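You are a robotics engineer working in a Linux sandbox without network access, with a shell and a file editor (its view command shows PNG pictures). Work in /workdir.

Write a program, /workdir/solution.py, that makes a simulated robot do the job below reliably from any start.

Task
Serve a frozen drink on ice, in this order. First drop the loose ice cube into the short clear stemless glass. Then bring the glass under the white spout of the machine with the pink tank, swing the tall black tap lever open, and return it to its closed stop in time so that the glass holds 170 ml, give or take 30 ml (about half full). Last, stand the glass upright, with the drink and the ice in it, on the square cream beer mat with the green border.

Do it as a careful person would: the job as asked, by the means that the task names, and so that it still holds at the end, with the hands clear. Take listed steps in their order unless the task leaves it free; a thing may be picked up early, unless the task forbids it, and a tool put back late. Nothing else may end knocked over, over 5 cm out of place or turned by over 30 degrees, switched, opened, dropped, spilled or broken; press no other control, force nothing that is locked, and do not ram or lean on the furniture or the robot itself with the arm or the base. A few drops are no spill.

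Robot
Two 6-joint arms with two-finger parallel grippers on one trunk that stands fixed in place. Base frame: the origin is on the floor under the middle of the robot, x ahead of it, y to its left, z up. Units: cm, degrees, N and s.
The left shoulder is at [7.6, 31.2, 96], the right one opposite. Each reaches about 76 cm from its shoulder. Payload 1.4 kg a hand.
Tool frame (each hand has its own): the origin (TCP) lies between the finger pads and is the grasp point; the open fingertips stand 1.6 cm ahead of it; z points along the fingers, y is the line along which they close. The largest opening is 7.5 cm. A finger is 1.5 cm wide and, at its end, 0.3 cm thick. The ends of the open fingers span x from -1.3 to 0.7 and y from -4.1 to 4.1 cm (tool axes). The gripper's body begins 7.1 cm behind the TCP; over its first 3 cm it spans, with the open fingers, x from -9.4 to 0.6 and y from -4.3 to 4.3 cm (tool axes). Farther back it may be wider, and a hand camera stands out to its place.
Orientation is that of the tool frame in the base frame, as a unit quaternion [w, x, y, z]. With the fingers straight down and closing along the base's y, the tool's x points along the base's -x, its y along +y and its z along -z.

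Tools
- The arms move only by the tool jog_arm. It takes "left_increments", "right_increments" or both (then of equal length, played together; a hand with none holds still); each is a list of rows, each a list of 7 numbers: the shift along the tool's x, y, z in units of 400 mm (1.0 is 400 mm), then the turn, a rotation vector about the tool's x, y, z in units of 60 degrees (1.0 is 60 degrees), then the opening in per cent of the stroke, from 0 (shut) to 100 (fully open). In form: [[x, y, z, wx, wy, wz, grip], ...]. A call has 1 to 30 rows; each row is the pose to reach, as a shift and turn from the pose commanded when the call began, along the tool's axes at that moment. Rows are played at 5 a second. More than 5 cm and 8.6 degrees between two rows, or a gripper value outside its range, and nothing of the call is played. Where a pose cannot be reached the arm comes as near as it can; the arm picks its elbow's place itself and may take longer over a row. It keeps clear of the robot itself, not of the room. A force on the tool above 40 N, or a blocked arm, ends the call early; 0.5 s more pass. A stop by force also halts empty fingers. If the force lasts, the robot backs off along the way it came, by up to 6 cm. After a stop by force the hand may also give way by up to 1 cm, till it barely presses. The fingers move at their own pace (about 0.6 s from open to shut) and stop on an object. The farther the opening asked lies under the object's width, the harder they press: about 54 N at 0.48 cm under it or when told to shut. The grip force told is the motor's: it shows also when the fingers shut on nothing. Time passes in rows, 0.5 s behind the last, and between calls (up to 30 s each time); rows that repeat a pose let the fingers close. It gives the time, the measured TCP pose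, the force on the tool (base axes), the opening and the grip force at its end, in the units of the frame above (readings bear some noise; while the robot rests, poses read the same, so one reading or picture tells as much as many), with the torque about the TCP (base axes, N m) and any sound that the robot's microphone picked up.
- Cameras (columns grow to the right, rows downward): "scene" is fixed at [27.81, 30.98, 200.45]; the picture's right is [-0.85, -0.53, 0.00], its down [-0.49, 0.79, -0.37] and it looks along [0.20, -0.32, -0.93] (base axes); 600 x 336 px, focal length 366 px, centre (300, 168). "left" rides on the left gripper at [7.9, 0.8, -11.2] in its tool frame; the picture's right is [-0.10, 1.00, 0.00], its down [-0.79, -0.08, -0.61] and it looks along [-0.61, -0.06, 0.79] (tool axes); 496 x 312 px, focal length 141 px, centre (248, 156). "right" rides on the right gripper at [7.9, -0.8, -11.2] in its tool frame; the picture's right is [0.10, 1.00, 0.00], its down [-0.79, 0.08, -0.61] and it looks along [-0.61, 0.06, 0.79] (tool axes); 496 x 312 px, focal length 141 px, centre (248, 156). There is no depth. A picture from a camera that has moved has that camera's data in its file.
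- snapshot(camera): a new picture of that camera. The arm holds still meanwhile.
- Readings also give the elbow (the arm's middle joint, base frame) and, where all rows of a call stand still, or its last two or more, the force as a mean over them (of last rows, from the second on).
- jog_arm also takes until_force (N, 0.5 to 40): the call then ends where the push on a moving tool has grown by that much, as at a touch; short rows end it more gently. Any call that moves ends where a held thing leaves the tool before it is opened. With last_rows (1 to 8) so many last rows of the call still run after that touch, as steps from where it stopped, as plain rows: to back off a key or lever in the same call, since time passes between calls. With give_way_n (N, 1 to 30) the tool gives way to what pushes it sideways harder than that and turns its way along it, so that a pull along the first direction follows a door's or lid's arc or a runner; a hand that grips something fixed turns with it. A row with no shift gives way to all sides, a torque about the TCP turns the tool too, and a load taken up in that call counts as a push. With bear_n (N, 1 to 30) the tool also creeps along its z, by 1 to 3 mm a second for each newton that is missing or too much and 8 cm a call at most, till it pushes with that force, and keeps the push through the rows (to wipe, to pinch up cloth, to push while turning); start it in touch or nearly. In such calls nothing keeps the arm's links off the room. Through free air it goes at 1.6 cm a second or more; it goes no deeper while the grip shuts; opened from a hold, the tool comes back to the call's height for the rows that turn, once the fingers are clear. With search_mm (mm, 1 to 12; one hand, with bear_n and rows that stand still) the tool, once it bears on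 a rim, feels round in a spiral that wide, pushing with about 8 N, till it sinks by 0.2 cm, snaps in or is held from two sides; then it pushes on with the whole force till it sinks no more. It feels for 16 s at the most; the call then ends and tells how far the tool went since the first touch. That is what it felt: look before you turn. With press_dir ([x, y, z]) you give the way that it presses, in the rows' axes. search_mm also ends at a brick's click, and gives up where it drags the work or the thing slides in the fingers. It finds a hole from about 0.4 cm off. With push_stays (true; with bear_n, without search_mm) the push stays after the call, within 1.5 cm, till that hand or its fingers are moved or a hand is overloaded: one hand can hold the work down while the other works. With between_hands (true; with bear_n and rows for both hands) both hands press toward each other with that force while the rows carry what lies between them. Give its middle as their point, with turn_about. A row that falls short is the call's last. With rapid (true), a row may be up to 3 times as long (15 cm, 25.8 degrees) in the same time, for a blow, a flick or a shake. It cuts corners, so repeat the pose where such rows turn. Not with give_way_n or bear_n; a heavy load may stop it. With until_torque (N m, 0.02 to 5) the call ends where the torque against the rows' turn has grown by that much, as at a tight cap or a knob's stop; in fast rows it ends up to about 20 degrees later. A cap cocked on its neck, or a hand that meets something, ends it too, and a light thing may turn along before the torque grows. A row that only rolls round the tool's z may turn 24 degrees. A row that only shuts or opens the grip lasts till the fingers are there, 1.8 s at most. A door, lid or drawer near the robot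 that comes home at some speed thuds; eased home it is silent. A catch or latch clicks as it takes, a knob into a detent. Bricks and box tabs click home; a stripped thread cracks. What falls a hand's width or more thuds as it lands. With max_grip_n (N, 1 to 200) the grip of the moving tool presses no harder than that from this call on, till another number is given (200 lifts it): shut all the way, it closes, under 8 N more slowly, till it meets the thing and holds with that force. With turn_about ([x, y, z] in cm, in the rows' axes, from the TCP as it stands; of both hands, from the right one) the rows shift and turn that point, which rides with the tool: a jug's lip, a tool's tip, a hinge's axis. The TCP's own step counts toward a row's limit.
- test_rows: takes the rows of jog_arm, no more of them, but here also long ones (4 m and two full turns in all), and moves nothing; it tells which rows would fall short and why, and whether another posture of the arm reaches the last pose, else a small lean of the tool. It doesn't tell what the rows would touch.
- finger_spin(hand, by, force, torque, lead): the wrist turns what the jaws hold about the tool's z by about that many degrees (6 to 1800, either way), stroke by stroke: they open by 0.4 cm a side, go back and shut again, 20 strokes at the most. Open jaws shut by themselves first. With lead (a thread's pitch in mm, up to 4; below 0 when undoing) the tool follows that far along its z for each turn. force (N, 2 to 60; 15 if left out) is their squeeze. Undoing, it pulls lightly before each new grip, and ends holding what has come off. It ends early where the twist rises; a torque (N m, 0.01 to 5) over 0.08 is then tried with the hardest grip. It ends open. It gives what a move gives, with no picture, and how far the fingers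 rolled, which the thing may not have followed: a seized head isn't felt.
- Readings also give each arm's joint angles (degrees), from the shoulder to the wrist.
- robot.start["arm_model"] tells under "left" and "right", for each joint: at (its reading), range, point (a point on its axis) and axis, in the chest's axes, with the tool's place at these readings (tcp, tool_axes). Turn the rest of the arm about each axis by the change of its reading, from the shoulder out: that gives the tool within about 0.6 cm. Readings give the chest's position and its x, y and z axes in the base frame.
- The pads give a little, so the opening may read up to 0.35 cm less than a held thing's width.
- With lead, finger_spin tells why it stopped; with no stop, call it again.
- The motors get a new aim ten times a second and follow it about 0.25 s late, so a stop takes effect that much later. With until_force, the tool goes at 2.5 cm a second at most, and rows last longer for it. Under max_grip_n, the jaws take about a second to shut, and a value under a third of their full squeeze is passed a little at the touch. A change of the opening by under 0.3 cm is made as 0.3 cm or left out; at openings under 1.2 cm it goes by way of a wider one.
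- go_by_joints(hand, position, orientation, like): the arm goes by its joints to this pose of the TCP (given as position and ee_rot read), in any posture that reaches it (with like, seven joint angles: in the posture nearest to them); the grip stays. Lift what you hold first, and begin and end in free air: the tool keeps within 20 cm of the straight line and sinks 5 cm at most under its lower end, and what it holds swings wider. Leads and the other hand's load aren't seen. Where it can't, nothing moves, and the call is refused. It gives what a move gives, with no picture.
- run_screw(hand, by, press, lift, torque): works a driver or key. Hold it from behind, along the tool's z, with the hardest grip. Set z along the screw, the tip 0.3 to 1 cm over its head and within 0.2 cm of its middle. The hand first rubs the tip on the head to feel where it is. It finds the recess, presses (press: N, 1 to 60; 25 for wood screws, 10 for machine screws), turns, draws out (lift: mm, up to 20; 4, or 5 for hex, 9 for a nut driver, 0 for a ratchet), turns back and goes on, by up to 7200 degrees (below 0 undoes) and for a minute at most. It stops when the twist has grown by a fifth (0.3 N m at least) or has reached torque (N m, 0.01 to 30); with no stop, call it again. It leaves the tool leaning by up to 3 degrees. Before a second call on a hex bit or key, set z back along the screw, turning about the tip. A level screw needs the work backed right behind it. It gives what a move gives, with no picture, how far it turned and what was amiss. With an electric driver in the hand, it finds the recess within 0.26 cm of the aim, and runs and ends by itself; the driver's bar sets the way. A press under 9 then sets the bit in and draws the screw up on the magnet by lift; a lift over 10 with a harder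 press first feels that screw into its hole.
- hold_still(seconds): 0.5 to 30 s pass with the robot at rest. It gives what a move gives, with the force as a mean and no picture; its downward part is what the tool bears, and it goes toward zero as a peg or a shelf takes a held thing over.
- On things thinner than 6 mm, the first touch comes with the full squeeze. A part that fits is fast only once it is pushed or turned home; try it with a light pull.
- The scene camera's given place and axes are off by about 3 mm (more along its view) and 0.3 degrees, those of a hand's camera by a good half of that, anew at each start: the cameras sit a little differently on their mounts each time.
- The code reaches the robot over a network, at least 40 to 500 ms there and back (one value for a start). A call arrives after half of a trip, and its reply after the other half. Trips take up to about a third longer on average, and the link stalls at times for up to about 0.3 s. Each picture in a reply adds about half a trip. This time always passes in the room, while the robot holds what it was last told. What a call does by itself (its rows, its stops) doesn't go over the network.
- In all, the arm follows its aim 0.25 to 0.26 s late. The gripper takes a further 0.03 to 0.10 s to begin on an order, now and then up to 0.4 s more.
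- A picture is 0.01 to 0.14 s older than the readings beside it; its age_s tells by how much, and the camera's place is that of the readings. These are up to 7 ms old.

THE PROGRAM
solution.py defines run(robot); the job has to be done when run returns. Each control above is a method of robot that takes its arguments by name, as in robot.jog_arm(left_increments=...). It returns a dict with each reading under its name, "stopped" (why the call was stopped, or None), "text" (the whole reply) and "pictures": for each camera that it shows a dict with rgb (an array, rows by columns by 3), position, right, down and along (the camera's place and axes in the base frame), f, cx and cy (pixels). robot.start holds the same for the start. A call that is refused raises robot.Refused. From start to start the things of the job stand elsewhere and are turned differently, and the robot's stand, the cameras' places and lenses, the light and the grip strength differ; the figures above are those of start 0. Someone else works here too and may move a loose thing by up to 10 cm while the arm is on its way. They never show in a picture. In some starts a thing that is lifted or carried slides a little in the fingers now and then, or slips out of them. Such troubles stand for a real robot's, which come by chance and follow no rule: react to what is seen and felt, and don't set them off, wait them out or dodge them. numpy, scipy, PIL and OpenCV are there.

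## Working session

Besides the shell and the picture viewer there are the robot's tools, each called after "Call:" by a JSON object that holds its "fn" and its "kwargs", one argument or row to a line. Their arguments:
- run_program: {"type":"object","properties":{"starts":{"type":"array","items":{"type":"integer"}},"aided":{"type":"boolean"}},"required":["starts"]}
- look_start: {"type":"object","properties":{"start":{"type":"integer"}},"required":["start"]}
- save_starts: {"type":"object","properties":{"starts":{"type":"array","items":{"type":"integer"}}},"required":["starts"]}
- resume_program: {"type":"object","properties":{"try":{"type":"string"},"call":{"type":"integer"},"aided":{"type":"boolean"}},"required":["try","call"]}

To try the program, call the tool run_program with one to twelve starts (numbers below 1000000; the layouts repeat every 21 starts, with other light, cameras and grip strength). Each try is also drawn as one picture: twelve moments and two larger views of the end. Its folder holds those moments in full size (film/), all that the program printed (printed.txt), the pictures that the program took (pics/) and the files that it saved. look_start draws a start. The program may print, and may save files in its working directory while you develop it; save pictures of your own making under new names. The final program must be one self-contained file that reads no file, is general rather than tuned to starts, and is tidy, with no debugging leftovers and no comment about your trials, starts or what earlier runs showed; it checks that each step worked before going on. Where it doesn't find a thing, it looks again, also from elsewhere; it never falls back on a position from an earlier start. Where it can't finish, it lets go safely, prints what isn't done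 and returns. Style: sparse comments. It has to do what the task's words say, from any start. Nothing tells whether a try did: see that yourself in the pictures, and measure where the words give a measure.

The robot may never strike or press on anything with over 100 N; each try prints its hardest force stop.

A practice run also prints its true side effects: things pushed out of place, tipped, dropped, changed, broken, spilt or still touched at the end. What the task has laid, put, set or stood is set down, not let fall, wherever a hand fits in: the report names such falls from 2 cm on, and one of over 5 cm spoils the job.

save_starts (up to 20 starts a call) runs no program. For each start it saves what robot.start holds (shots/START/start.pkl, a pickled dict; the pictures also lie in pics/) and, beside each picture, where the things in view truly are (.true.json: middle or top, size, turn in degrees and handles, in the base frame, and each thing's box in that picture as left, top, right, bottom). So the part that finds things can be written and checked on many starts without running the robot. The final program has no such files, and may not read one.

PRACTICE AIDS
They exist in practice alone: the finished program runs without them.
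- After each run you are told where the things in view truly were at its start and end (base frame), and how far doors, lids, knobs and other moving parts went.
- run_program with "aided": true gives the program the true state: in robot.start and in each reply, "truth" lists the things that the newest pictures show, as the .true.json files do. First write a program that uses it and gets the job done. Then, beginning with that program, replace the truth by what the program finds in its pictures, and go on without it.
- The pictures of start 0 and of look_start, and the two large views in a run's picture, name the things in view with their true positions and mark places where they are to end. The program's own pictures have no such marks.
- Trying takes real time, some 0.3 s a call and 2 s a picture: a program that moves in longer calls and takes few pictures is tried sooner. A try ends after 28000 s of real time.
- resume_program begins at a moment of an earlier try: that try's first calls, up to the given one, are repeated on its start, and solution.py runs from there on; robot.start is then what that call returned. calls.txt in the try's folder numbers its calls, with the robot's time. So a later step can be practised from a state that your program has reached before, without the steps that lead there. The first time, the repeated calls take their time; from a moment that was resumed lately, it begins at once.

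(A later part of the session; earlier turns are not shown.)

```bash
cd /workdir && ls && wc -l dev/*.py solution.py && cat dev/b_act.py
```

```text
dev
out
pics
runs
shots
solution.py
start0
   365 dev/a_see.py
   724 dev/b_act.py
    69 dev/c_trace.py
    28 dev/collect.py
    12 dev/crop.py
    32 dev/data.py
    16 dev/ev.py
    27 dev/fitd.py
    44 dev/fitprof.py
    51 dev/gl.py
    13 dev/lev.py
    46 dev/lib.py
    31 dev/lib2.py
    46 dev/lib3.py
    51 dev/manh.py
    13 dev/ov.py
    26 dev/pnp.py
   226 dev/see.py
    16 dev/sheet.py
     4 dev/t.py
     7 dev/t2.py
    12 dev/tab.py
    29 dev/util.py
    24 dev/v.py
  1158 solution.py
  3070 total


# The arms

OPEN = 7.5
HAND = np.array([  # balls about the half-open fingers, the body and the camera: tool x, y, z and radius
    *[[x, side * y, z, r] for side in (-1, 1) for x, y, z, r in (
        (-0.3, 2.4, 0.6, 1.0), (-1.0, 2.6, -2.5, 1.5), *[(x, 4.1, -5.6, 1.1) for x in (-0.4, -2, -4, -6, -8.6)])],
    [-4.4, 0, -10, 6.0], [8.5, 0.8, -12, 2.8], [3, 0, -13, 3.0]])
TWISTS = grid(*[span(8, 1)] * 3)


class Setback(Exception):
    """A step went wrong, and may be tried again."""


def drawn_back(place, heading, x):
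    """The place, drawn back against the heading till it lies no farther out than x."""
    ahead = toward(heading)
    return place[:3] - ahead * max(place[0] - x, 0) / max(ahead[0], 0.5)


class Arm:
    """Takes and gives true poses: the motors' readings are set right by what the hand's camera sees."""

    def __init__(self, robot, side):
        self.robot, self.side = robot, side
        self.inward = -1 if side == 'left' else 1
        self.foot = np.array([6.0, -30.0 * self.inward, 0.0])
        self.reading = robot.start
        self.sent = self.read()
        self.twist = np.eye(3)
        self.votes = np.zeros(len(TWISTS))
        self.rise, self.rise_weight = 0.0, 0.0
        self.trim, self.sag = np.zeros(6), 0.0
        self.opening = OPEN
        self.holding = None
        self.parked = self.astray = False

    def read(self):
        w, *xyz = self.reading[self.side + '_ee_rot']
        return np.array(self.reading[self.side + '_position'], float), Rotation.from_quat([*xyz, w]).as_matrix()

    def pose(self):
        position, axes = self.read()
        return position + UP * self.rise, axes @ self.twist

    def for_motors(self, position, axes):
        out = toward(self.bearing(position))
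        return (position + self.trim[:3] + self.sag * (UP + 0.33 * out) - UP * self.rise,
                turn(self.trim[3:] + 1.6 * self.sag * np.cross(out, UP)) @ axes @ self.twist.T)

    def width(self):
        return self.reading[self.side + '_grip_width']

    def bearing(self, place):
        return heading_of(place[:3] - self.foot)

    def reaches(self, position, axes, stretch=50.6):
        """Whether the pose leaves the elbow bent, for a straight arm shakes, and the wrist within its range."""
        axes = axes @ self.twist.T
        wrist = position - UP * (96 + self.rise) - self.foot - 16.65 * axes[:, 2] - 4.4 * axes[:, 0]
        out = toward(heading_of(wrist))
        pointing = unit(np.array([axes[:, 2] @ out, axes[2, 2]]))
        r, z = np.array([wrist @ out - 2, wrist[2]]) - 7.4 * pointing
        if not 13 < np.hypot(r, z) < stretch:
            return False
        bend = np.arccos((r * r + z * z - 26.4 ** 2 - 25.22 ** 2) / (2 * 26.4 * 25.22))
        forearm = np.arctan2(r, z) - np.arctan2(25.22 * np.sin(bend), 26.4 + 25.22 * np.cos(bend)) + bend
        return abs(np.degrees(np.arctan2(*pointing) - forearm) - 13.76) < 84

    def post(self, inward, distance, height, pitch):
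        heading = self.inward * inward
        return self.foot + toward(heading) * distance + UP * height, facing(heading, pitch)

    def play(self, poses, **options):
        origin, axes = self.sent
        rows = [[*(p - origin) @ axes / 40, *degrees_of(axes.T @ r) / 60, self.opening / OPEN * 100] for p, r in poses]
        self.reading = self.robot.jog_arm(**{self.side + '_increments': np.array(rows).tolist()}, **options)
        self.sent, self.parked = poses[-1], False
        if self.reading['stopped'] or 'out of reach' in self.reading['text']:
            self.sent, self.trim, self.astray = self.read(), np.zeros(6), True
            raise Setback(f"the {self.side} arm {self.reading['stopped'] or 'fell short'}")

    def glide(self, pose, pace=3.0):
        (start, axes), (end, end_axes) = self.sent, self.for_motors(*pose)
        swing = degrees_of(axes.T @ end_axes)
        count = min(int(1.5 * max(np.linalg.norm(end - start), np.linalg.norm(swing) / 2) / pace) + 2, 30)
        t = np.arange(1, count + 1) / count
        self.play([(start + (end - start) * u, axes @ turn(swing * u)) for u in t * t * (3 - 2 * t)])

    def travel(self, pose):
        self.trim = np.zeros(6)
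        self.glide(pose)

    def come_to(self, pose):
        """Lines up over the counter's edge first, so that the hand goes in lengthwise."""
        if pose is None:
            raise Setback(f'the {self.side} arm cannot reach')
        position, axes = pose
        if position[0] > EDGE + 4 and abs((self.pose()[0] - position) @ axes[:, 1]) > 6:
            self.travel((drawn_back(position, heading_of(axes[:, 2]), EDGE + 4), axes))
        self.travel(pose)

    def reach(self, pose, tolerance=0.25, pace=2.0):
        """Goes there, and makes up for friction: the hand stays low on its way up or inward, high on its way down."""
        step = pose[0] - self.pose()[0]
        self.trim[2] = np.clip(np.clip(step[2], -0.5, 0.8) + max(-step @ toward(self.bearing(pose[0])), 0), -0.5, 0.9)
        self.glide(pose, pace)
        limit = np.repeat([2.0, 4.0], 3)
        for _ in range(4):
            position, axes = self.pose()
            miss = np.r_[pose[0] - position, degrees_of(pose[1] @ axes.T)]
            if np.linalg.norm(miss[:3] * [1, 1, 0.7]) < tolerance and np.linalg.norm(miss[3:]) < 2.5:
                break
            self.trim = np.clip(self.trim + 0.9 * miss, -limit, limit)
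            self.glide(pose, 1.0)

    def grip(self, opening, force=40):
        self.opening = opening
        self.play([self.sent] * 4, max_grip_n=force)
        return self.width()

    def rest(self):
        for _ in range(5):
            before = self.read()[0]
            self.reading = self.robot.hold_still(seconds=0.5)
            if np.linalg.norm(self.read()[0] - before) < 0.12:
                break

    def unfold(self):
        inward = self.inward * self.bearing(self.read()[0])
        self.travel(self.post(inward, 27, 104, 72))
        self.travel(self.post(inward / 2, 28, 107, 66))
        self.park()

    def withdraw(self):
        position, axes = self.pose()
        heading = heading_of(axes[:, 2])
        if position[0] > EDGE - 3 and position[2] < COUNTER + 10:
            position[2] = COUNTER + 12
            while position[0] > EDGE and not self.reaches(position, axes):
                position -= toward(heading)
            self.travel((position, axes))
        if position[0] > EDGE + 4:
            position[2] = max(position[2], COUNTER + 14)
            self.travel((drawn_back(position, heading, EDGE), axes))

    def park(self):
        if self.parked:
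            return
        self.withdraw()
        self.travel(self.post(-6, 31, 111, 50))
        if self.astray:  # a stop has left the motors' aim unknown
            *xyz, w = Rotation.from_matrix(self.sent[1]).as_quat().tolist()
            self.reading = self.robot.go_by_joints(hand=self.side, position=self.sent[0].tolist(), orientation=[w, *xyz])
        self.parked, self.astray = True, False

    def look(self, calibrate=True):
        if calibrate:
            self.rest()
        view = View(self.robot.snapshot(camera=self.side)['pictures'][self.side])
        position, axes = self.read()
        if calibrate:
            normals, lengths = view.line_planes()
            self.square_up(normals @ axes, lengths, axes)
        error = axes @ self.twist @ axes.T
        view.eye = position + error @ (view.eye - position) + UP * self.rise
        view.axes = view.axes @ error.T
        return view

    def square_up(self, normals, lengths, axes):
        """Finds the hand's true tilt: most lines in the room run along the base's axes."""
        first = not self.votes.any()
        off = np.abs(np.einsum('qij,nj->qni', axes @ turn(TWISTS), normals)).min(2)
        self.votes += np.exp(-0.5 * (off / 0.014) ** 2) @ lengths
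        best = TWISTS[self.votes.argmax()]
        known = not first and np.linalg.norm(best - degrees_of(self.twist)) < 2.5
        prior = self.twist if known else turn(best)
        twist, firmness = prior, 2000 if known else 50
        for blurry in (0.02, 0.015, 0.01, 0.01, 0.007, 0.007, 0.007):
            seen = normals @ twist.T
            along = axes[np.abs(seen @ axes.T).argmin(1)]
            miss, slope = (seen * along).sum(1), np.cross(seen, along)
            weight = lengths * np.minimum(lengths, 60) / (1 + (miss / blurry) ** 2) ** 2
            pull = slope.T @ (weight * miss) + firmness * np.radians(degrees_of(twist @ prior.T))
            step = np.linalg.solve(slope.T @ (slope * weight[:, None]) + firmness * np.eye(3), pull)
            twist = turn(-np.degrees(step)) @ twist
        self.twist = twist

    def level_by(self, view, seen, height, weight):
        """Sets the arm's height right by a thing whose height is known, and gives the thing's place after that."""
        self.rise_weight = min(self.rise_weight, 2.0) + weight
        shift = (height - seen[2]) * weight / self.rise_weight
        self.rise += shift
        view.eye = view.eye + UP * shift
        return np.r_[seen[:2], seen[2] + shift, seen[3:]]


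# The job

GRIP_HEIGHT = 7.6
CARRY_GAP = 2.0
CARRY_PITCH = {'left': 25, 'right': 21}
POSTS = [(20, 39, 115, 45), None, (32, 44, 113, 42), (6, 42, 115, 45)]


def surest(found, least, lead=1.0):
    """The best candidate's pose, if it is good enough and well ahead of those elsewhere."""
    if not found or found[0][0] < least:
        return None
    score, pose = found[0]
    return None if any(apart(p, pose) > 3 and s * lead > score for s, p in found[1:]) else pose


class Job:
    def __init__(self, robot):
        self.robot = robot
        self.left, self.right = Arm(robot, 'left'), Arm(robot, 'right')
        self.machine = self.glass = self.mat = None
        self.level = 0.0
        self.cube = self.hang = self.pitch = self.first_width = self.lever = None
        self.setbacks = 0

    def other(self, arm):
        return self.right if arm is self.left else self.left

    def use(self, arm):
        self.other(arm).park()
        return arm

    # Places and ways

    def tray_gap(self, place):
        return np.linalg.norm(np.maximum(abs(place[..., :2] - self.machine[:2]) - TRAY_HALF, 0), axis=-1)

    def floor(self, place):
        return COUNTER + TRAY * (self.tray_gap(place) == 0)

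    def standing(self, place):
        return np.r_[place[:2], self.floor(place)]

    def leeway(self, place, heading, half_width):
        """The gap between the fixed things and the lane that a hand needs on its way to the place."""
        offset = self.machine[:2] + KEEP_OFF[:, :2] - place[:2]
        ahead = offset @ toward(heading)[:2] - KEEP_OFF[:, 3]
        aside = abs(offset @ toward(heading + 90)[:2]) - half_width
        return (np.where(ahead > 0, np.hypot(ahead, np.maximum(aside, 0)), aside) - KEEP_OFF[:, 2]).min()

    def aim(self, arm, place):
        straight = arm.bearing(place)
        swerves = span(25 if self.tray_gap(place) > 0 else 0, 2.5)
        return straight + max(swerves, key=lambda s: min(self.leeway(place, straight + s, 6.3), 2) - 0.04 * abs(s))

    def pointing_at(self, arm, place, back, up, steepest, flattest, stretch=50.6):
        """A pose short of the place and over it, as steep as the arm can; None if it can't."""
        heading = self.aim(arm, place)
        position = place[:3] - back * toward(heading) + UP * up
        poses = ((position, facing(heading, pitch)) for pitch in range(steepest, flattest - 1, -1))
        return next((pose for pose in poses if arm.reaches(*pose, stretch)), None)

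    # Looking round

    def locate(self, name, find, first):
        """Looks over the counter from one place after another till the thing shows."""
        stands = [(arm, post) for post in POSTS for arm in ((first, self.other(first)) if post else (None,))]
        skip = self.setbacks // 2 % 3
        for arm, post in stands[skip:] + stands[:skip]:
            if arm:
                self.use(arm).withdraw()
                arm.travel(arm.post(*post))
            place = find(arm.look() if arm else View(self.robot.snapshot(camera='scene')['pictures']['scene']))
            if place is not None:
                return place
        raise Setback(f'the {name} is not to be seen')

    def see_glass(self, view, near=None, radius=12.0):
        floor = COUNTER if near is None else self.floor(near)
        if self.level > 2.5:
            return surest(find_drink(view, near, radius, floor), 0.55)
        return surest(find_glass(view, near, radius, floor), 0.33, 1.2)

    def locate_glass(self):
        def find(view):
            place = self.see_glass(view)
            if place is None and self.setbacks:
                place = self.see_glass(view, self.machine, 6)
            return None if place is None else view.at_height(place + 4 * UP, self.floor(place) + 4) - 4 * UP
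        self.glass = self.locate('glass', find, self.right)

    def locate_ice(self):
        def find(view):
            ice = surest(find_ice(view), 0.8)
            return None if ice is None else view.at_height(ice, COUNTER + ICE / 2)
        return self.locate('ice cube', find, self.left)

    def locate_mat(self, arm):
        def find(view):
            mat = surest(find_mat(view), 0.5 if self.setbacks else 0.68)
            return None if mat is None else view.at_height(mat, COUNTER + 0.15)
        self.mat = self.locate('mat', find, arm)

    def sight_machine(self, near):
        view = self.right.look()
        machine = surest(find_machine(view, near), 0.5)
        if machine is not None:
            self.machine = self.right.level_by(view, machine, COUNTER, 3.0)
        return machine is not None

    def survey(self):
        for arm in (self.left, self.right):
            if not arm.votes.any():
                arm.unfold()
                arm.look()
        for post in ((5, 34, 118, 20), (15, 30, 118, 24), (-8, 32, 118, 24)):
            self.use(self.right).travel(self.right.post(*post))
            if self.sight_machine(None):
                break
        else:
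            raise Setback('the machine is not to be seen')
        arm = self.use(self.left)
        arm.travel(arm.post(*POSTS[0]))
        view = arm.look()
        mat = surest(find_mat(view), 0.68)
        if mat is not None:
            arm.level_by(view, mat, COUNTER + 0.15, 1.0)

    # The glass

    def sight_glass(self, arm):
        """Looks at the glass from a little way off."""
        if self.glass is None:
< truncated lines 367-425 >
...', 1.35 + volume(self.level) / 100

    def hold_pose(self, arm, place, height):
        """The pose that has the glass's foot at this height. The glass tapers, so a slide shows in the opening."""
        slide = max(self.first_width - arm.width() - 0.04, 0) / 0.38
        position = np.r_[place[:2], height + self.hang + slide]
        return position, facing(self.aim(arm, position), self.pitch)

    def carry(self, arm, place):
        """Keeps the glass low all the way, and the tall fingers in front of the spout and the machine."""
        lane = self.machine[0] - 4
        stops = [drawn_back(end, self.aim(arm, end), lane if end[1] < self.machine[1] + 25 else np.inf)
                 for end in (self.glass, place)]
        if (self.tray_gap(self.glass) == 0) != (self.tray_gap(place) == 0):
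            stops.insert(1, np.array([lane, self.machine[1] + TRAY_HALF[1] + 6.5, 0]))
        held = None
        for end in [*stops, place]:
            if apart(end, self.glass) < 1 and end is not place:
                continue
            over_tray = self.tray_gap(np.linspace(self.glass, end, 20)).min() < 5
            height = COUNTER + CARRY_GAP + TRAY * over_tray
            if height != held:
                arm.reach(self.hold_pose(arm, self.glass, height), 0.5, 1.4)
            arm.trim, held = np.zeros(6), height
            arm.reach(self.hold_pose(arm, end, height), 0.4 if end is place else 0.9, 1.4)
            self.glass = self.standing(end)
            if arm.width() < 6.3:
                raise Setback('the glass slips')

    def set_down(self, arm):
        pose = self.hold_pose(arm, self.glass, self.glass[2] - 0.6)
        arm.trim[2] = 0
        arm.glide(pose, 0.6)
        arm.trim, arm.sag = np.zeros(6), 0.0
        arm.glide(pose, 0.6)
        position, axes = arm.pose()
        arm.holding = None
        arm.grip(OPEN)
        arm.glide((position + 3.2 * UP - 0.5 * axes[:, 2], axes), 1.5)
        arm.glide((position + 4.5 * UP - 6 * toward(heading_of(axes[:, 2])), axes))

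    def free_spot(self, avoid):
        """A bare place that both arms reach."""
        arm = self.use(self.left)
        arm.withdraw()
        arm.travel(arm.post(*POSTS[0]))
        view = arm.look()
        edges = np.linalg.norm(step_field(np.log(view.rgb[..., 1] + 20), 0.1)[0], axis=2)
        places = grid(np.arange(EDGE + 6.5, EDGE + 16), np.arange(-12, 14), [COUNTER])
        clutter = view.sample(edges, places[:, None] + grid(span(4, 0.5), span(4, 0.5), [0])).max(1)
        cost = np.maximum(apart(places, self.left.foot), apart(places, self.right.foot)) + 15 * clutter
        cost += 5 * np.maximum(7 - self.tray_gap(places), 0) + 3 * np.maximum(13 - apart(places, avoid), 0)
        return places[cost.argmin()]

    def move_aside(self, arm, avoid):
        spot = self.free_spot(avoid)
        self.sight_glass(arm)
        self.take_glass(arm)
        self.carry(arm, spot)
        self.set_down(arm)

    # The ice

    def ice_poses(self, ice):
        """The poses to look, to aim and to grip: square to the cube and clear of the glass. None if there are none."""
        arm, best = self.left, (-np.inf, None)
        for swerve, pitch in grid(span(50, 5), np.arange(34, 61, 2)):
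            heading = arm.bearing(ice) + swerve
            axes = facing(heading, pitch)
            grip = ice[:3] + 0.9 * UP - toward(heading) * (0.55 if pitch > 38 else 1.1)
            places = grip + 11 * UP - 9 * toward(heading), grip - 4 * axes[:, 2] + UP, grip
            if not all(arm.reaches(place, axes, 50.7) for place in places):
                continue
            balls = np.array([*places, (places[0] + places[1]) / 2])[:, None] + HAND[:, :3] @ axes.T
            gaps = np.hypot(np.maximum(apart(balls, self.glass) - 3.8, 0),
                            np.maximum(balls[..., 2] - COUNTER - GLASS_HEIGHT, 0)) - HAND[:, 3]
            gap = min(gaps.min(), self.leeway(ice, heading, 5.1), 2)
            askew = abs((heading - ice[3] + 45) % 90 - 45)
            merit = 25 * gap - max(askew - 8, 0) - 0.4 * abs(swerve) - 0.7 * abs(pitch - 54)
            if gap > 0.3 and merit > best[0]:
                best = merit, [(place, axes) for place in places]
        return best[1]

    def sight_ice(self, near, weight):
        view = self.left.look()
        ice = surest(find_ice(view, near), 0.78)
        if ice is None:
            raise Setback('the ice cube is not where it was')
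        if apart(ice, near) < 3:
            ice = self.left.level_by(view, ice, COUNTER + ICE / 2, weight)
        return view.at_height(ice, COUNTER + ICE / 2)

    def take_ice(self, ice):
        arm = self.use(self.left)
        arm.opening = 5.0
        for _ in range(5):
            planned, poses = ice, self.ice_poses(ice)
            if poses is None:
                raise Setback('there is no way to the ice cube')
            far, near, grip = poses
            arm.come_to(far)
            ice = self.sight_ice(ice, 0.7)
            if apart(ice, planned) > 2:
                continue
            before = ice
            arm.reach((near[0] + ice[:3] - planned[:3], near[1]), 0.4)
            ice = self.sight_ice(ice, 1.5)
            if apart(ice, before) < 1:
                break
            arm.travel(far)
        else:
            raise Setback('the ice cube keeps moving')
        arm.reach((grip[0] + ice[:3] - planned[:3], grip[1]), 0.3, 1.2)
        position, axes = arm.pose()
        if not 1.9 < arm.grip(0, 20) < 3.6:
            raise Setback('the fingers missed the ice cube')
        arm.holding = 'ice'
        self.cube = (ice[:3] - position) @ axes * [1, 0, 1]
        arm.glide((position - 2 * axes[:, 2] + 2 * UP, axes), 1.5)
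        lifted = drawn_back(ice, heading_of(axes[:, 2]), max(ice[0] - 4, EDGE + 4))
        arm.travel(self.pointing_at(arm, lifted, 0, 12.5, 45, 15) or far)
        if arm.width() < 1.9:
            raise Setback('the ice cube slipped out')

    def ice_in_glass(self, view):
        ice = surest(find_ice(view, self.glass, 1.5, self.glass[2] + 0.5), 0.6)
        return ice is not None and apart(view.at_height(ice, self.glass[2] + 1.7), self.glass) < 1.8

    def drop_pose(self, glass):
        return self.pointing_at(self.left, glass, 0.5, GLASS_HEIGHT + 3, 45, 24)

    def add_ice(self):
        arm, ice = self.left, None
        if self.glass is None:
            self.locate_glass()
        if not arm.holding:
            if self.cube is not None and self.drop_pose(self.glass) and self.ice_in_glass(self.sight_glass(arm)):
                return
            ice = self.locate_ice()
        if not self.drop_pose(self.glass + toward(arm.bearing(self.glass))) or not (arm.holding or self.ice_poses(ice)):
            self.move_aside(self.right, self.machine if arm.holding else ice)
        self.sight_glass(arm)
        if not arm.holding:
            self.take_ice(ice)
        self.hover(arm)
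        pose = self.drop_pose(self.glass)
        if pose is None:
            raise Setback('the glass is out of reach')
        axes = pose[1]
        arm.reach((self.glass + UP * (GLASS_HEIGHT + 1.5) - axes @ self.cube, axes), 0.3, 1.2)
        arm.holding = None
        arm.grip(4.2)
        arm.glide((arm.pose()[0] + 2 * UP - 2 * axes[:, 2], axes))
        arm.opening = OPEN
        if not self.ice_in_glass(self.sight_glass(arm)):
            raise Setback('the ice cube is not in the glass')

    # The tap

    def bring_to_spout(self):
        arm = self.right
        for _ in range(3):
            self.sight_glass(arm)
            if apart(self.glass, self.machine) < 1.5:
                return
            self.take_glass(arm)
            self.carry(arm, self.machine - [0.4, 0, 0])
            self.set_down(arm)
        raise Setback('the glass is not under the spout')

    def take_lever(self):
        arm = self.use(self.right)
        arm.travel((self.machine + [-18, 0, 24], facing(0, 24)))
        arm.travel((self.machine + [-17, 0, 30], facing(0, 20)))
        if not self.sight_machine(self.machine):
            raise Setback('the lever is not to be seen')
        arm.travel((self.machine + HANDLE - [6, 0, 0], facing(0, 0)))
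        arm.reach((self.machine + HANDLE, facing(0, 0)), 0.3, 1.5)
        if not 2.5 < arm.grip(0, 20) < 3.5:
            raise Setback('the fingers missed the lever')
        arm.holding = 'lever'
        self.lever = arm.sent[0] + PIVOT - HANDLE, arm.sent

    def swing(self, angle, wait=0, stay=0):
        """Turns the held lever to this angle, with so many rows of rest before and after."""
        pivot, (position, axes) = self.lever
        now = -degrees_of(self.right.sent[1] @ axes.T)[1]
        angles = [now] * wait + [*np.linspace(now, angle, int(abs(angle - now) / 7.5) + 2)[1:]] + [angle] * stay
        self.right.play([(pivot + turn([0, -a, 0]) @ (position - pivot), turn([0, -a, 0]) @ axes) for a in angles])

    def leave_lever(self):
        arm = self.right
        arm.holding = None
        arm.grip(OPEN)
        arm.glide((self.machine + HANDLE - [11, 0, 2], facing(0, 3)))

    def gauge(self):
        """The amount in the glass, as the left hand sees it."""
        view, level = self.left.look(calibrate=False), max(self.level, 3)
        glass = self.glass
        for reach in (1.2, 0.3):
            score, glass = fit_drink(view, glass, level, reach)
            level = drink_level(view, glass)
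        if score < 0.5:
            return 0.0
        self.glass, self.level = glass, level
        return volume(level)

    def pour(self, amount):
        """Opens wide, throttles, watches the level, and shuts when its rise says that it is time."""
        angle, wait = 9, 0
        times, amounts = [], []
        try:
            if amount < 40:
                self.swing(35, stay=2)
            self.swing(angle)
            begun = self.right.reading['clock']
            while True:
                times.append(self.robot.hold_still(seconds=0.5)['clock'])
                amounts.append(self.gauge())
                if amounts[-1] < 15 or times[-1] > begun + 60:
                    raise Setback('no drink runs into the glass')
                if len(times) < 2:
                    if amounts[0] > SERVING - 15:
                        break
                    continue
                rate, period = np.polyfit(times, amounts, 1)[0], times[-1] - times[-2]
                if rate < 2 and times[-1] - times[0] > 5 and angle < 20:
                    angle, times, amounts = angle + 2, [], []
                    self.swing(angle)
                    continue
                rate = np.average([rate, 6], weights=[len(times) * np.var(times), 3])
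                amount = np.mean((amounts + rate * (times[-1] - np.array(times)))[-4:])
                remains = (SERVING - amount) / max(rate, 1) - 0.6 * period - 0.25
                if remains < period:
                    wait = int(np.clip(remains * 5, 0, 20))
                    break
        finally:
            self.swing(-6, wait, 3)

    def fill(self):
        if self.setbacks:
            self.bring_to_spout()
        self.take_lever()
        watcher, place = self.left, self.standing(self.glass)
        back = max(17, apart(place, watcher.foot) - 65)
        watcher.travel(self.pointing_at(watcher, place, back + 14, 14, 35, 20))
        watcher.come_to(self.pointing_at(watcher, place, back, 10, 28, 20))
        view = watcher.look()
        amount = self.gauge()
        if not amount and surest(find_ice(view, place, 2, place[2] + 0.5), 0.6) is None:
            raise Setback('the glass is no longer under the spout')
        for _ in range(3):
            if amount > SERVING - 15:
                break
            self.pour(amount)
            self.robot.hold_still(seconds=3)
            amount = self.gauge()
        self.leave_lever()
        self.robot.hold_still(seconds=3)
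        later = self.gauge()
        if later > amount + 10:
            raise Setback('the tap still runs')
        if later < SERVING - 25:
            raise Setback('the glass is not full enough')

    # The mat

    def serve(self):
        if self.glass is None:
            self.locate_glass()
        self.locate_mat(self.left)
        able = [arm for arm in (self.right, self.left) if self.can_carry(arm, self.glass)] or [self.right]
        if not any(self.can_carry(arm, self.mat) for arm in able):
            self.move_aside(able[0], self.mat)
            able = [self.other(able[0])]
        arm = min(able, key=lambda arm: apart(self.mat, arm.foot))
        self.locate_mat(arm)
        if not self.can_carry(arm, self.mat):
            raise Setback('the mat is out of reach')
        self.sight_glass(arm)
        if apart(self.glass, self.mat) > 1.5:
            self.take_glass(arm)
            self.carry(arm, self.mat[:3])
            self.set_down(arm)
        view = self.sight_glass(arm)
        mat = surest(find_mat(view, self.glass, 4), 0.45)
        if mat is None or apart(view.at_height(mat, COUNTER + 0.15), self.glass) > 2.0:
            raise Setback('the glass is not on the mat')

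    def make_safe(self):
        """Shuts the tap, stands the glass down where it last stopped and draws the hands back."""
        for arm in (self.right, self.left):
            if arm.holding == 'lever':
                arm.reach((self.machine + HANDLE + [0.8, 0, 0], facing(0, 4)))
                self.leave_lever()
            elif arm.holding == 'glass' and arm.width() > 5.5:
                height = max(arm.pose()[0][2] - self.hang, self.glass[2] + 1)
                arm.glide(self.hold_pose(arm, self.glass, height), 1.4)
                self.set_down(arm)
            elif not (arm.holding == 'ice' and arm.width() > 1.9) and arm.opening < OPEN:
                if arm.holding == 'glass':
                    self.glass = self.standing(arm.pose()[0])
                arm.holding, arm.sag = None, 0.0
                arm.grip(OPEN)
        for arm in sorted((self.left, self.right), key=lambda arm: arm.pose()[0][2]):
            arm.park()

    def attempt(self, step):
        self.setbacks = 0
        while self.setbacks < 6:
            try:
                if self.setbacks:
                    self.make_safe()
                step()
                return True
            except (Setback, self.robot.Refused) as trouble:
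                print(f'Setback: {trouble}')
                self.setbacks += 1
        return False


def run(robot):
    job = Job(robot)
    steps = [('find the machine', job.survey), ('drop the ice cube into the glass', job.add_ice),
             ('bring the glass under the spout', job.bring_to_spout), ('fill the glass', job.fill),
             ('stand the glass on the mat', job.serve)]
    while steps and job.attempt(steps[0][1]):
        steps.pop(0)
    job.attempt(job.make_safe)
    if steps:
        print('Not done: ' + ', '.join(name for name, _ in steps))
    else:
        print(f'Served about {volume(job.level):.0f} ml on ice.')
```

```bash
cd /workdir && sed -n 315,385p dev/b_act.py; cat dev/c_trace.py; cat dev/tr.sh; cat dev/mk.sh
```

```text
        for post in ((5, 34, 118, 20), (15, 30, 118, 24), (-8, 32, 118, 24)):
            self.use(self.right).travel(self.right.post(*post))
            if self.sight_machine(None):
                break
        else:
            raise Setback('the machine is not to be seen')
        arm = self.use(self.left)
        arm.travel(arm.post(*POSTS[0]))
        view = arm.look()
        mat = surest(find_mat(view), 0.68)
        if mat is not None:
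            arm.level_by(view, mat, COUNTER + 0.15, 1.0)

    # The glass

    def sight_glass(self, arm):
        """Looks at the glass from a little way off."""
        if self.glass is None:
            self.locate_glass()
        self.use(arm)
        for _ in range(3):
            expected = self.standing(self.glass)
            stance = (12, 16, 28, 24) if self.tray_gap(expected) < 3 else (10, 18, 40, 20)
            arm.come_to(self.pointing_at(arm, expected, *stance))
            view = arm.look()
            self.glass = self.see_glass(view, expected)
            if self.glass is None:
                raise Setback('the glass is not where it was')
            if apart(self.glass, expected) < 3:
                self.glass = arm.level_by(view, self.glass, self.floor(self.glass), 1.0)
                return view
        raise Setback('the glass keeps moving')

    def hover_pose(self, arm, glass):
        if arm.holding == 'ice':
            return self.pointing_at(arm, glass, 1.5, 13.4, 38, 24)
        steep = self.pointing_at(arm, glass, 1.5, 12.3, 37, 26) if self.tray_gap(glass) >= 3 else None
        return steep or self.pointing_at(arm, glass, 4, 10.8, 22, 18)

    def hover(self, arm):
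        """Comes over the glass, and makes sure that it is still there."""
        for _ in range(4):
            pose = self.hover_pose(arm, self.glass)
            arm.come_to(pose)
            view = arm.look()
            if self.level > 2.5:
                score, seen = fit_drink(view, self.glass, self.level, 0.45)
                there = score > 0.55
            else:
                score, seen = view.refine(line_field(view), glass_outline, self.glass,
                                          [[(0.8, 0.1), (0.5, 0.05), (0.5, 0.05)]], 4)
                there = score > 0.1
            if there and apart(seen, self.glass) < 0.9:
                self.glass = 0.3 * self.glass + 0.7 * seen
                return
            arm.travel((pose[0] + 3 * UP - 5 * toward(heading_of(pose[1][:, 2])), pose[1]))
            self.sight_glass(arm)
        raise Setback('the glass keeps moving')

    def can_carry(self, arm, place):
        pitch = CARRY_PITCH[arm.side]
        return self.pointing_at(arm, self.standing(place), 0, GRIP_HEIGHT + CARRY_GAP, pitch, pitch, 49.5) is not None

    def take_glass(self, arm):
        """Takes the glass that the hand has just sighted."""
        self.hover(arm)
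        pose = self.pointing_at(arm, self.glass, 0, GRIP_HEIGHT + 2.2, CARRY_PITCH[arm.side], 17)
        if pose is None:
            raise Setback('the glass is out of reach')
        arm.reach(pose, 0.4, 1.5)
        arm.reach((self.glass + UP * GRIP_HEIGHT, pose[1]), 0.22, 1.5)


# ---- development trace ----
import pickle as _pk, inspect as _in, time as _tm, traceback as _tb
np.set_printoptions(precision=2, suppress=True, linewidth=200)
_T = {}; _V = []; _out = []
def _log(*a): _out.append(' '.join(str(x) for x in a))
def _who():
    return '<'.join(f.function for f in _in.stack(0)[2:] if f.function not in ('w', 'run', 'attempt', '_run0', '_run_code', '_run_module_as_main', '<lambda>', 'glide', '<module>', '<genexpr>'))[:60]
def _hpr(R):
    z = R[:, 2]; y = R[:, 1]; h = np.degrees(np.arctan2(-y[0], y[1]))
    return np.array([h, np.degrees(np.arctan2(-z[2], z @ toward(h))), np.degrees(np.arcsin(y[2]))]).round(1)
class _Robot:
    def __init__(s, r): s.r = r; s.start = r.start; s.Refused = r.Refused; s.n = 0; s.note(r.start)
    def note(s, rep):
        t = rep.get('truth')
        if t:
            for x in (t['things'] if isinstance(t, dict) else t):
                if x['name'] in ('ice cube', 'juice glass', 'beer mat', 'frozen drink tap'):
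                    k = x['name'].split()[-1]; v = (x['centre'], x.get('tilt'), x.get('now'))
                    if _T.get(k) != v: _T[k] = v; _log('      TRUE', k, *v)
    def __getattr__(s, name):
        def w(**kw):
            s.n += 1; rep = getattr(s.r, name)(**kw); s.note(rep)
            if rep.get('stopped'): _log('      STOPPED', rep['stopped'][:100])
            if name == 'snapshot': _log('   #%d snap' % s.n, kw['camera'])
            snd = [l for l in rep.get('text', '').split('\n') if 'sound' in l.lower() or 'heard' in l.lower()]
            if snd: _log('      SOUND', snd)
            return rep
        return w
def _wrap_arm():
    play, look, reach = Arm.play, Arm.look, Arm.reach
    def w(s, poses, **k):
        try: return play(s, poses, **k)
        finally:
            p, R = s.pose(); r = s.reading
            _log('#%d t%.0f' % (s.robot.n, r['clock']), s.side[0], p.round(1), _hpr(R), 'trim', s.trim.round(1), 'w', s.width(), 'F', r[s.side + '_contact_force'], _who())
    Arm.play = w
    def w(s, *a, **k):
        v = look(s, *a, **k); _log('      look', s.side[0], 'twist', degrees_of(s.twist).round(1), 'rise %.2f' % s.rise, _who())
        _V.append(dict(n=s.robot.n, side=s.side, who=_who(), T=dict(_T), pose=s.pose(), width=s.width(), pic=dict(rgb=v.rgb.astype(np.uint8), position=v.eye.copy(), right=v.axes[0], down=v.axes[1], along=v.axes[2], f=v.f, cx=v.centre[0] + .5, cy=v.centre[1] + .5)))
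        return v
    Arm.look = w
_wrap_arm()
def _wrap(name):
    f = globals()[name]
    def w(*a, **k):
        t = _tm.process_time(); r = f(*a, **k)
        _log('     ', name, ' | '.join('%.2f %s' % (s, p) for s, p in r[:2]), '(%.1fs)' % (_tm.process_time() - t)); return r
    globals()[name] = w
for _n in ('find_ice', 'find_mat', 'find_glass', 'find_drink', 'find_machine'): _wrap(_n)
def _wrap2():
    g, rf = Job.gauge, View.refine
    def w(s):
        r = g(s); _log('      gauge', s.glass, '%.0f ml' % r, 'level %.2f' % s.level, 'true %.0f' % (187 + (_T['cube'][0][2] - 97.6) * 41.5) if 'cube' in _T else ''); return r
    Job.gauge = w
    def w(s, *a, **k):
        r = rf(s, *a, **k); c = [f.function for f in _in.stack(0)[1:3]]
        if c[0] == 'hover' or c[1] == 'hover': _log('      refine %.2f' % r[0], r[1])
        return r
    View.refine = w
_wrap2()
_run0 = run
_print0 = print
def print(*a): _log('PRINT', *a); _print0(str(a[0])[:110])
def run(robot):
    try: _run0(_Robot(robot))
    finally:
        open('trace.txt', 'w').write('\n'.join(_out) + '\n'); _pk.dump(_V, open('views.pkl', 'wb'))
#!/bin/sh
# tr.sh run from to  (call numbers)
awk -v a=$2 -v b=${3:-9999} '{ if (match($0,/#[0-9]+/) && RSTART<=4) n=substr($0,RSTART+1,RLENGTH-1)+0; if (n>=a && n<=b) print }' /workdir/runs/$1*/trace.txt | grep -v "${4:-zzz}" | sed -e 's/  */ /g' -e 's/ None//g' -e 's/trim \[0\. 0\. 0\. 0\. 0\. 0\.\] //' -e 's/<add_ice//; s/<bring_to_spout//; s/<serve//' | cut -c1-165
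#!/bin/sh
cd /workdir/dev
if [ "$1" = final ]; then cat a_see.py b_act.py > ../solution.py; else cat a_see.py b_act.py c_trace.py > ../solution.py; fi
cd ..; python3 -c "import solution" && wc -l solution.py
```

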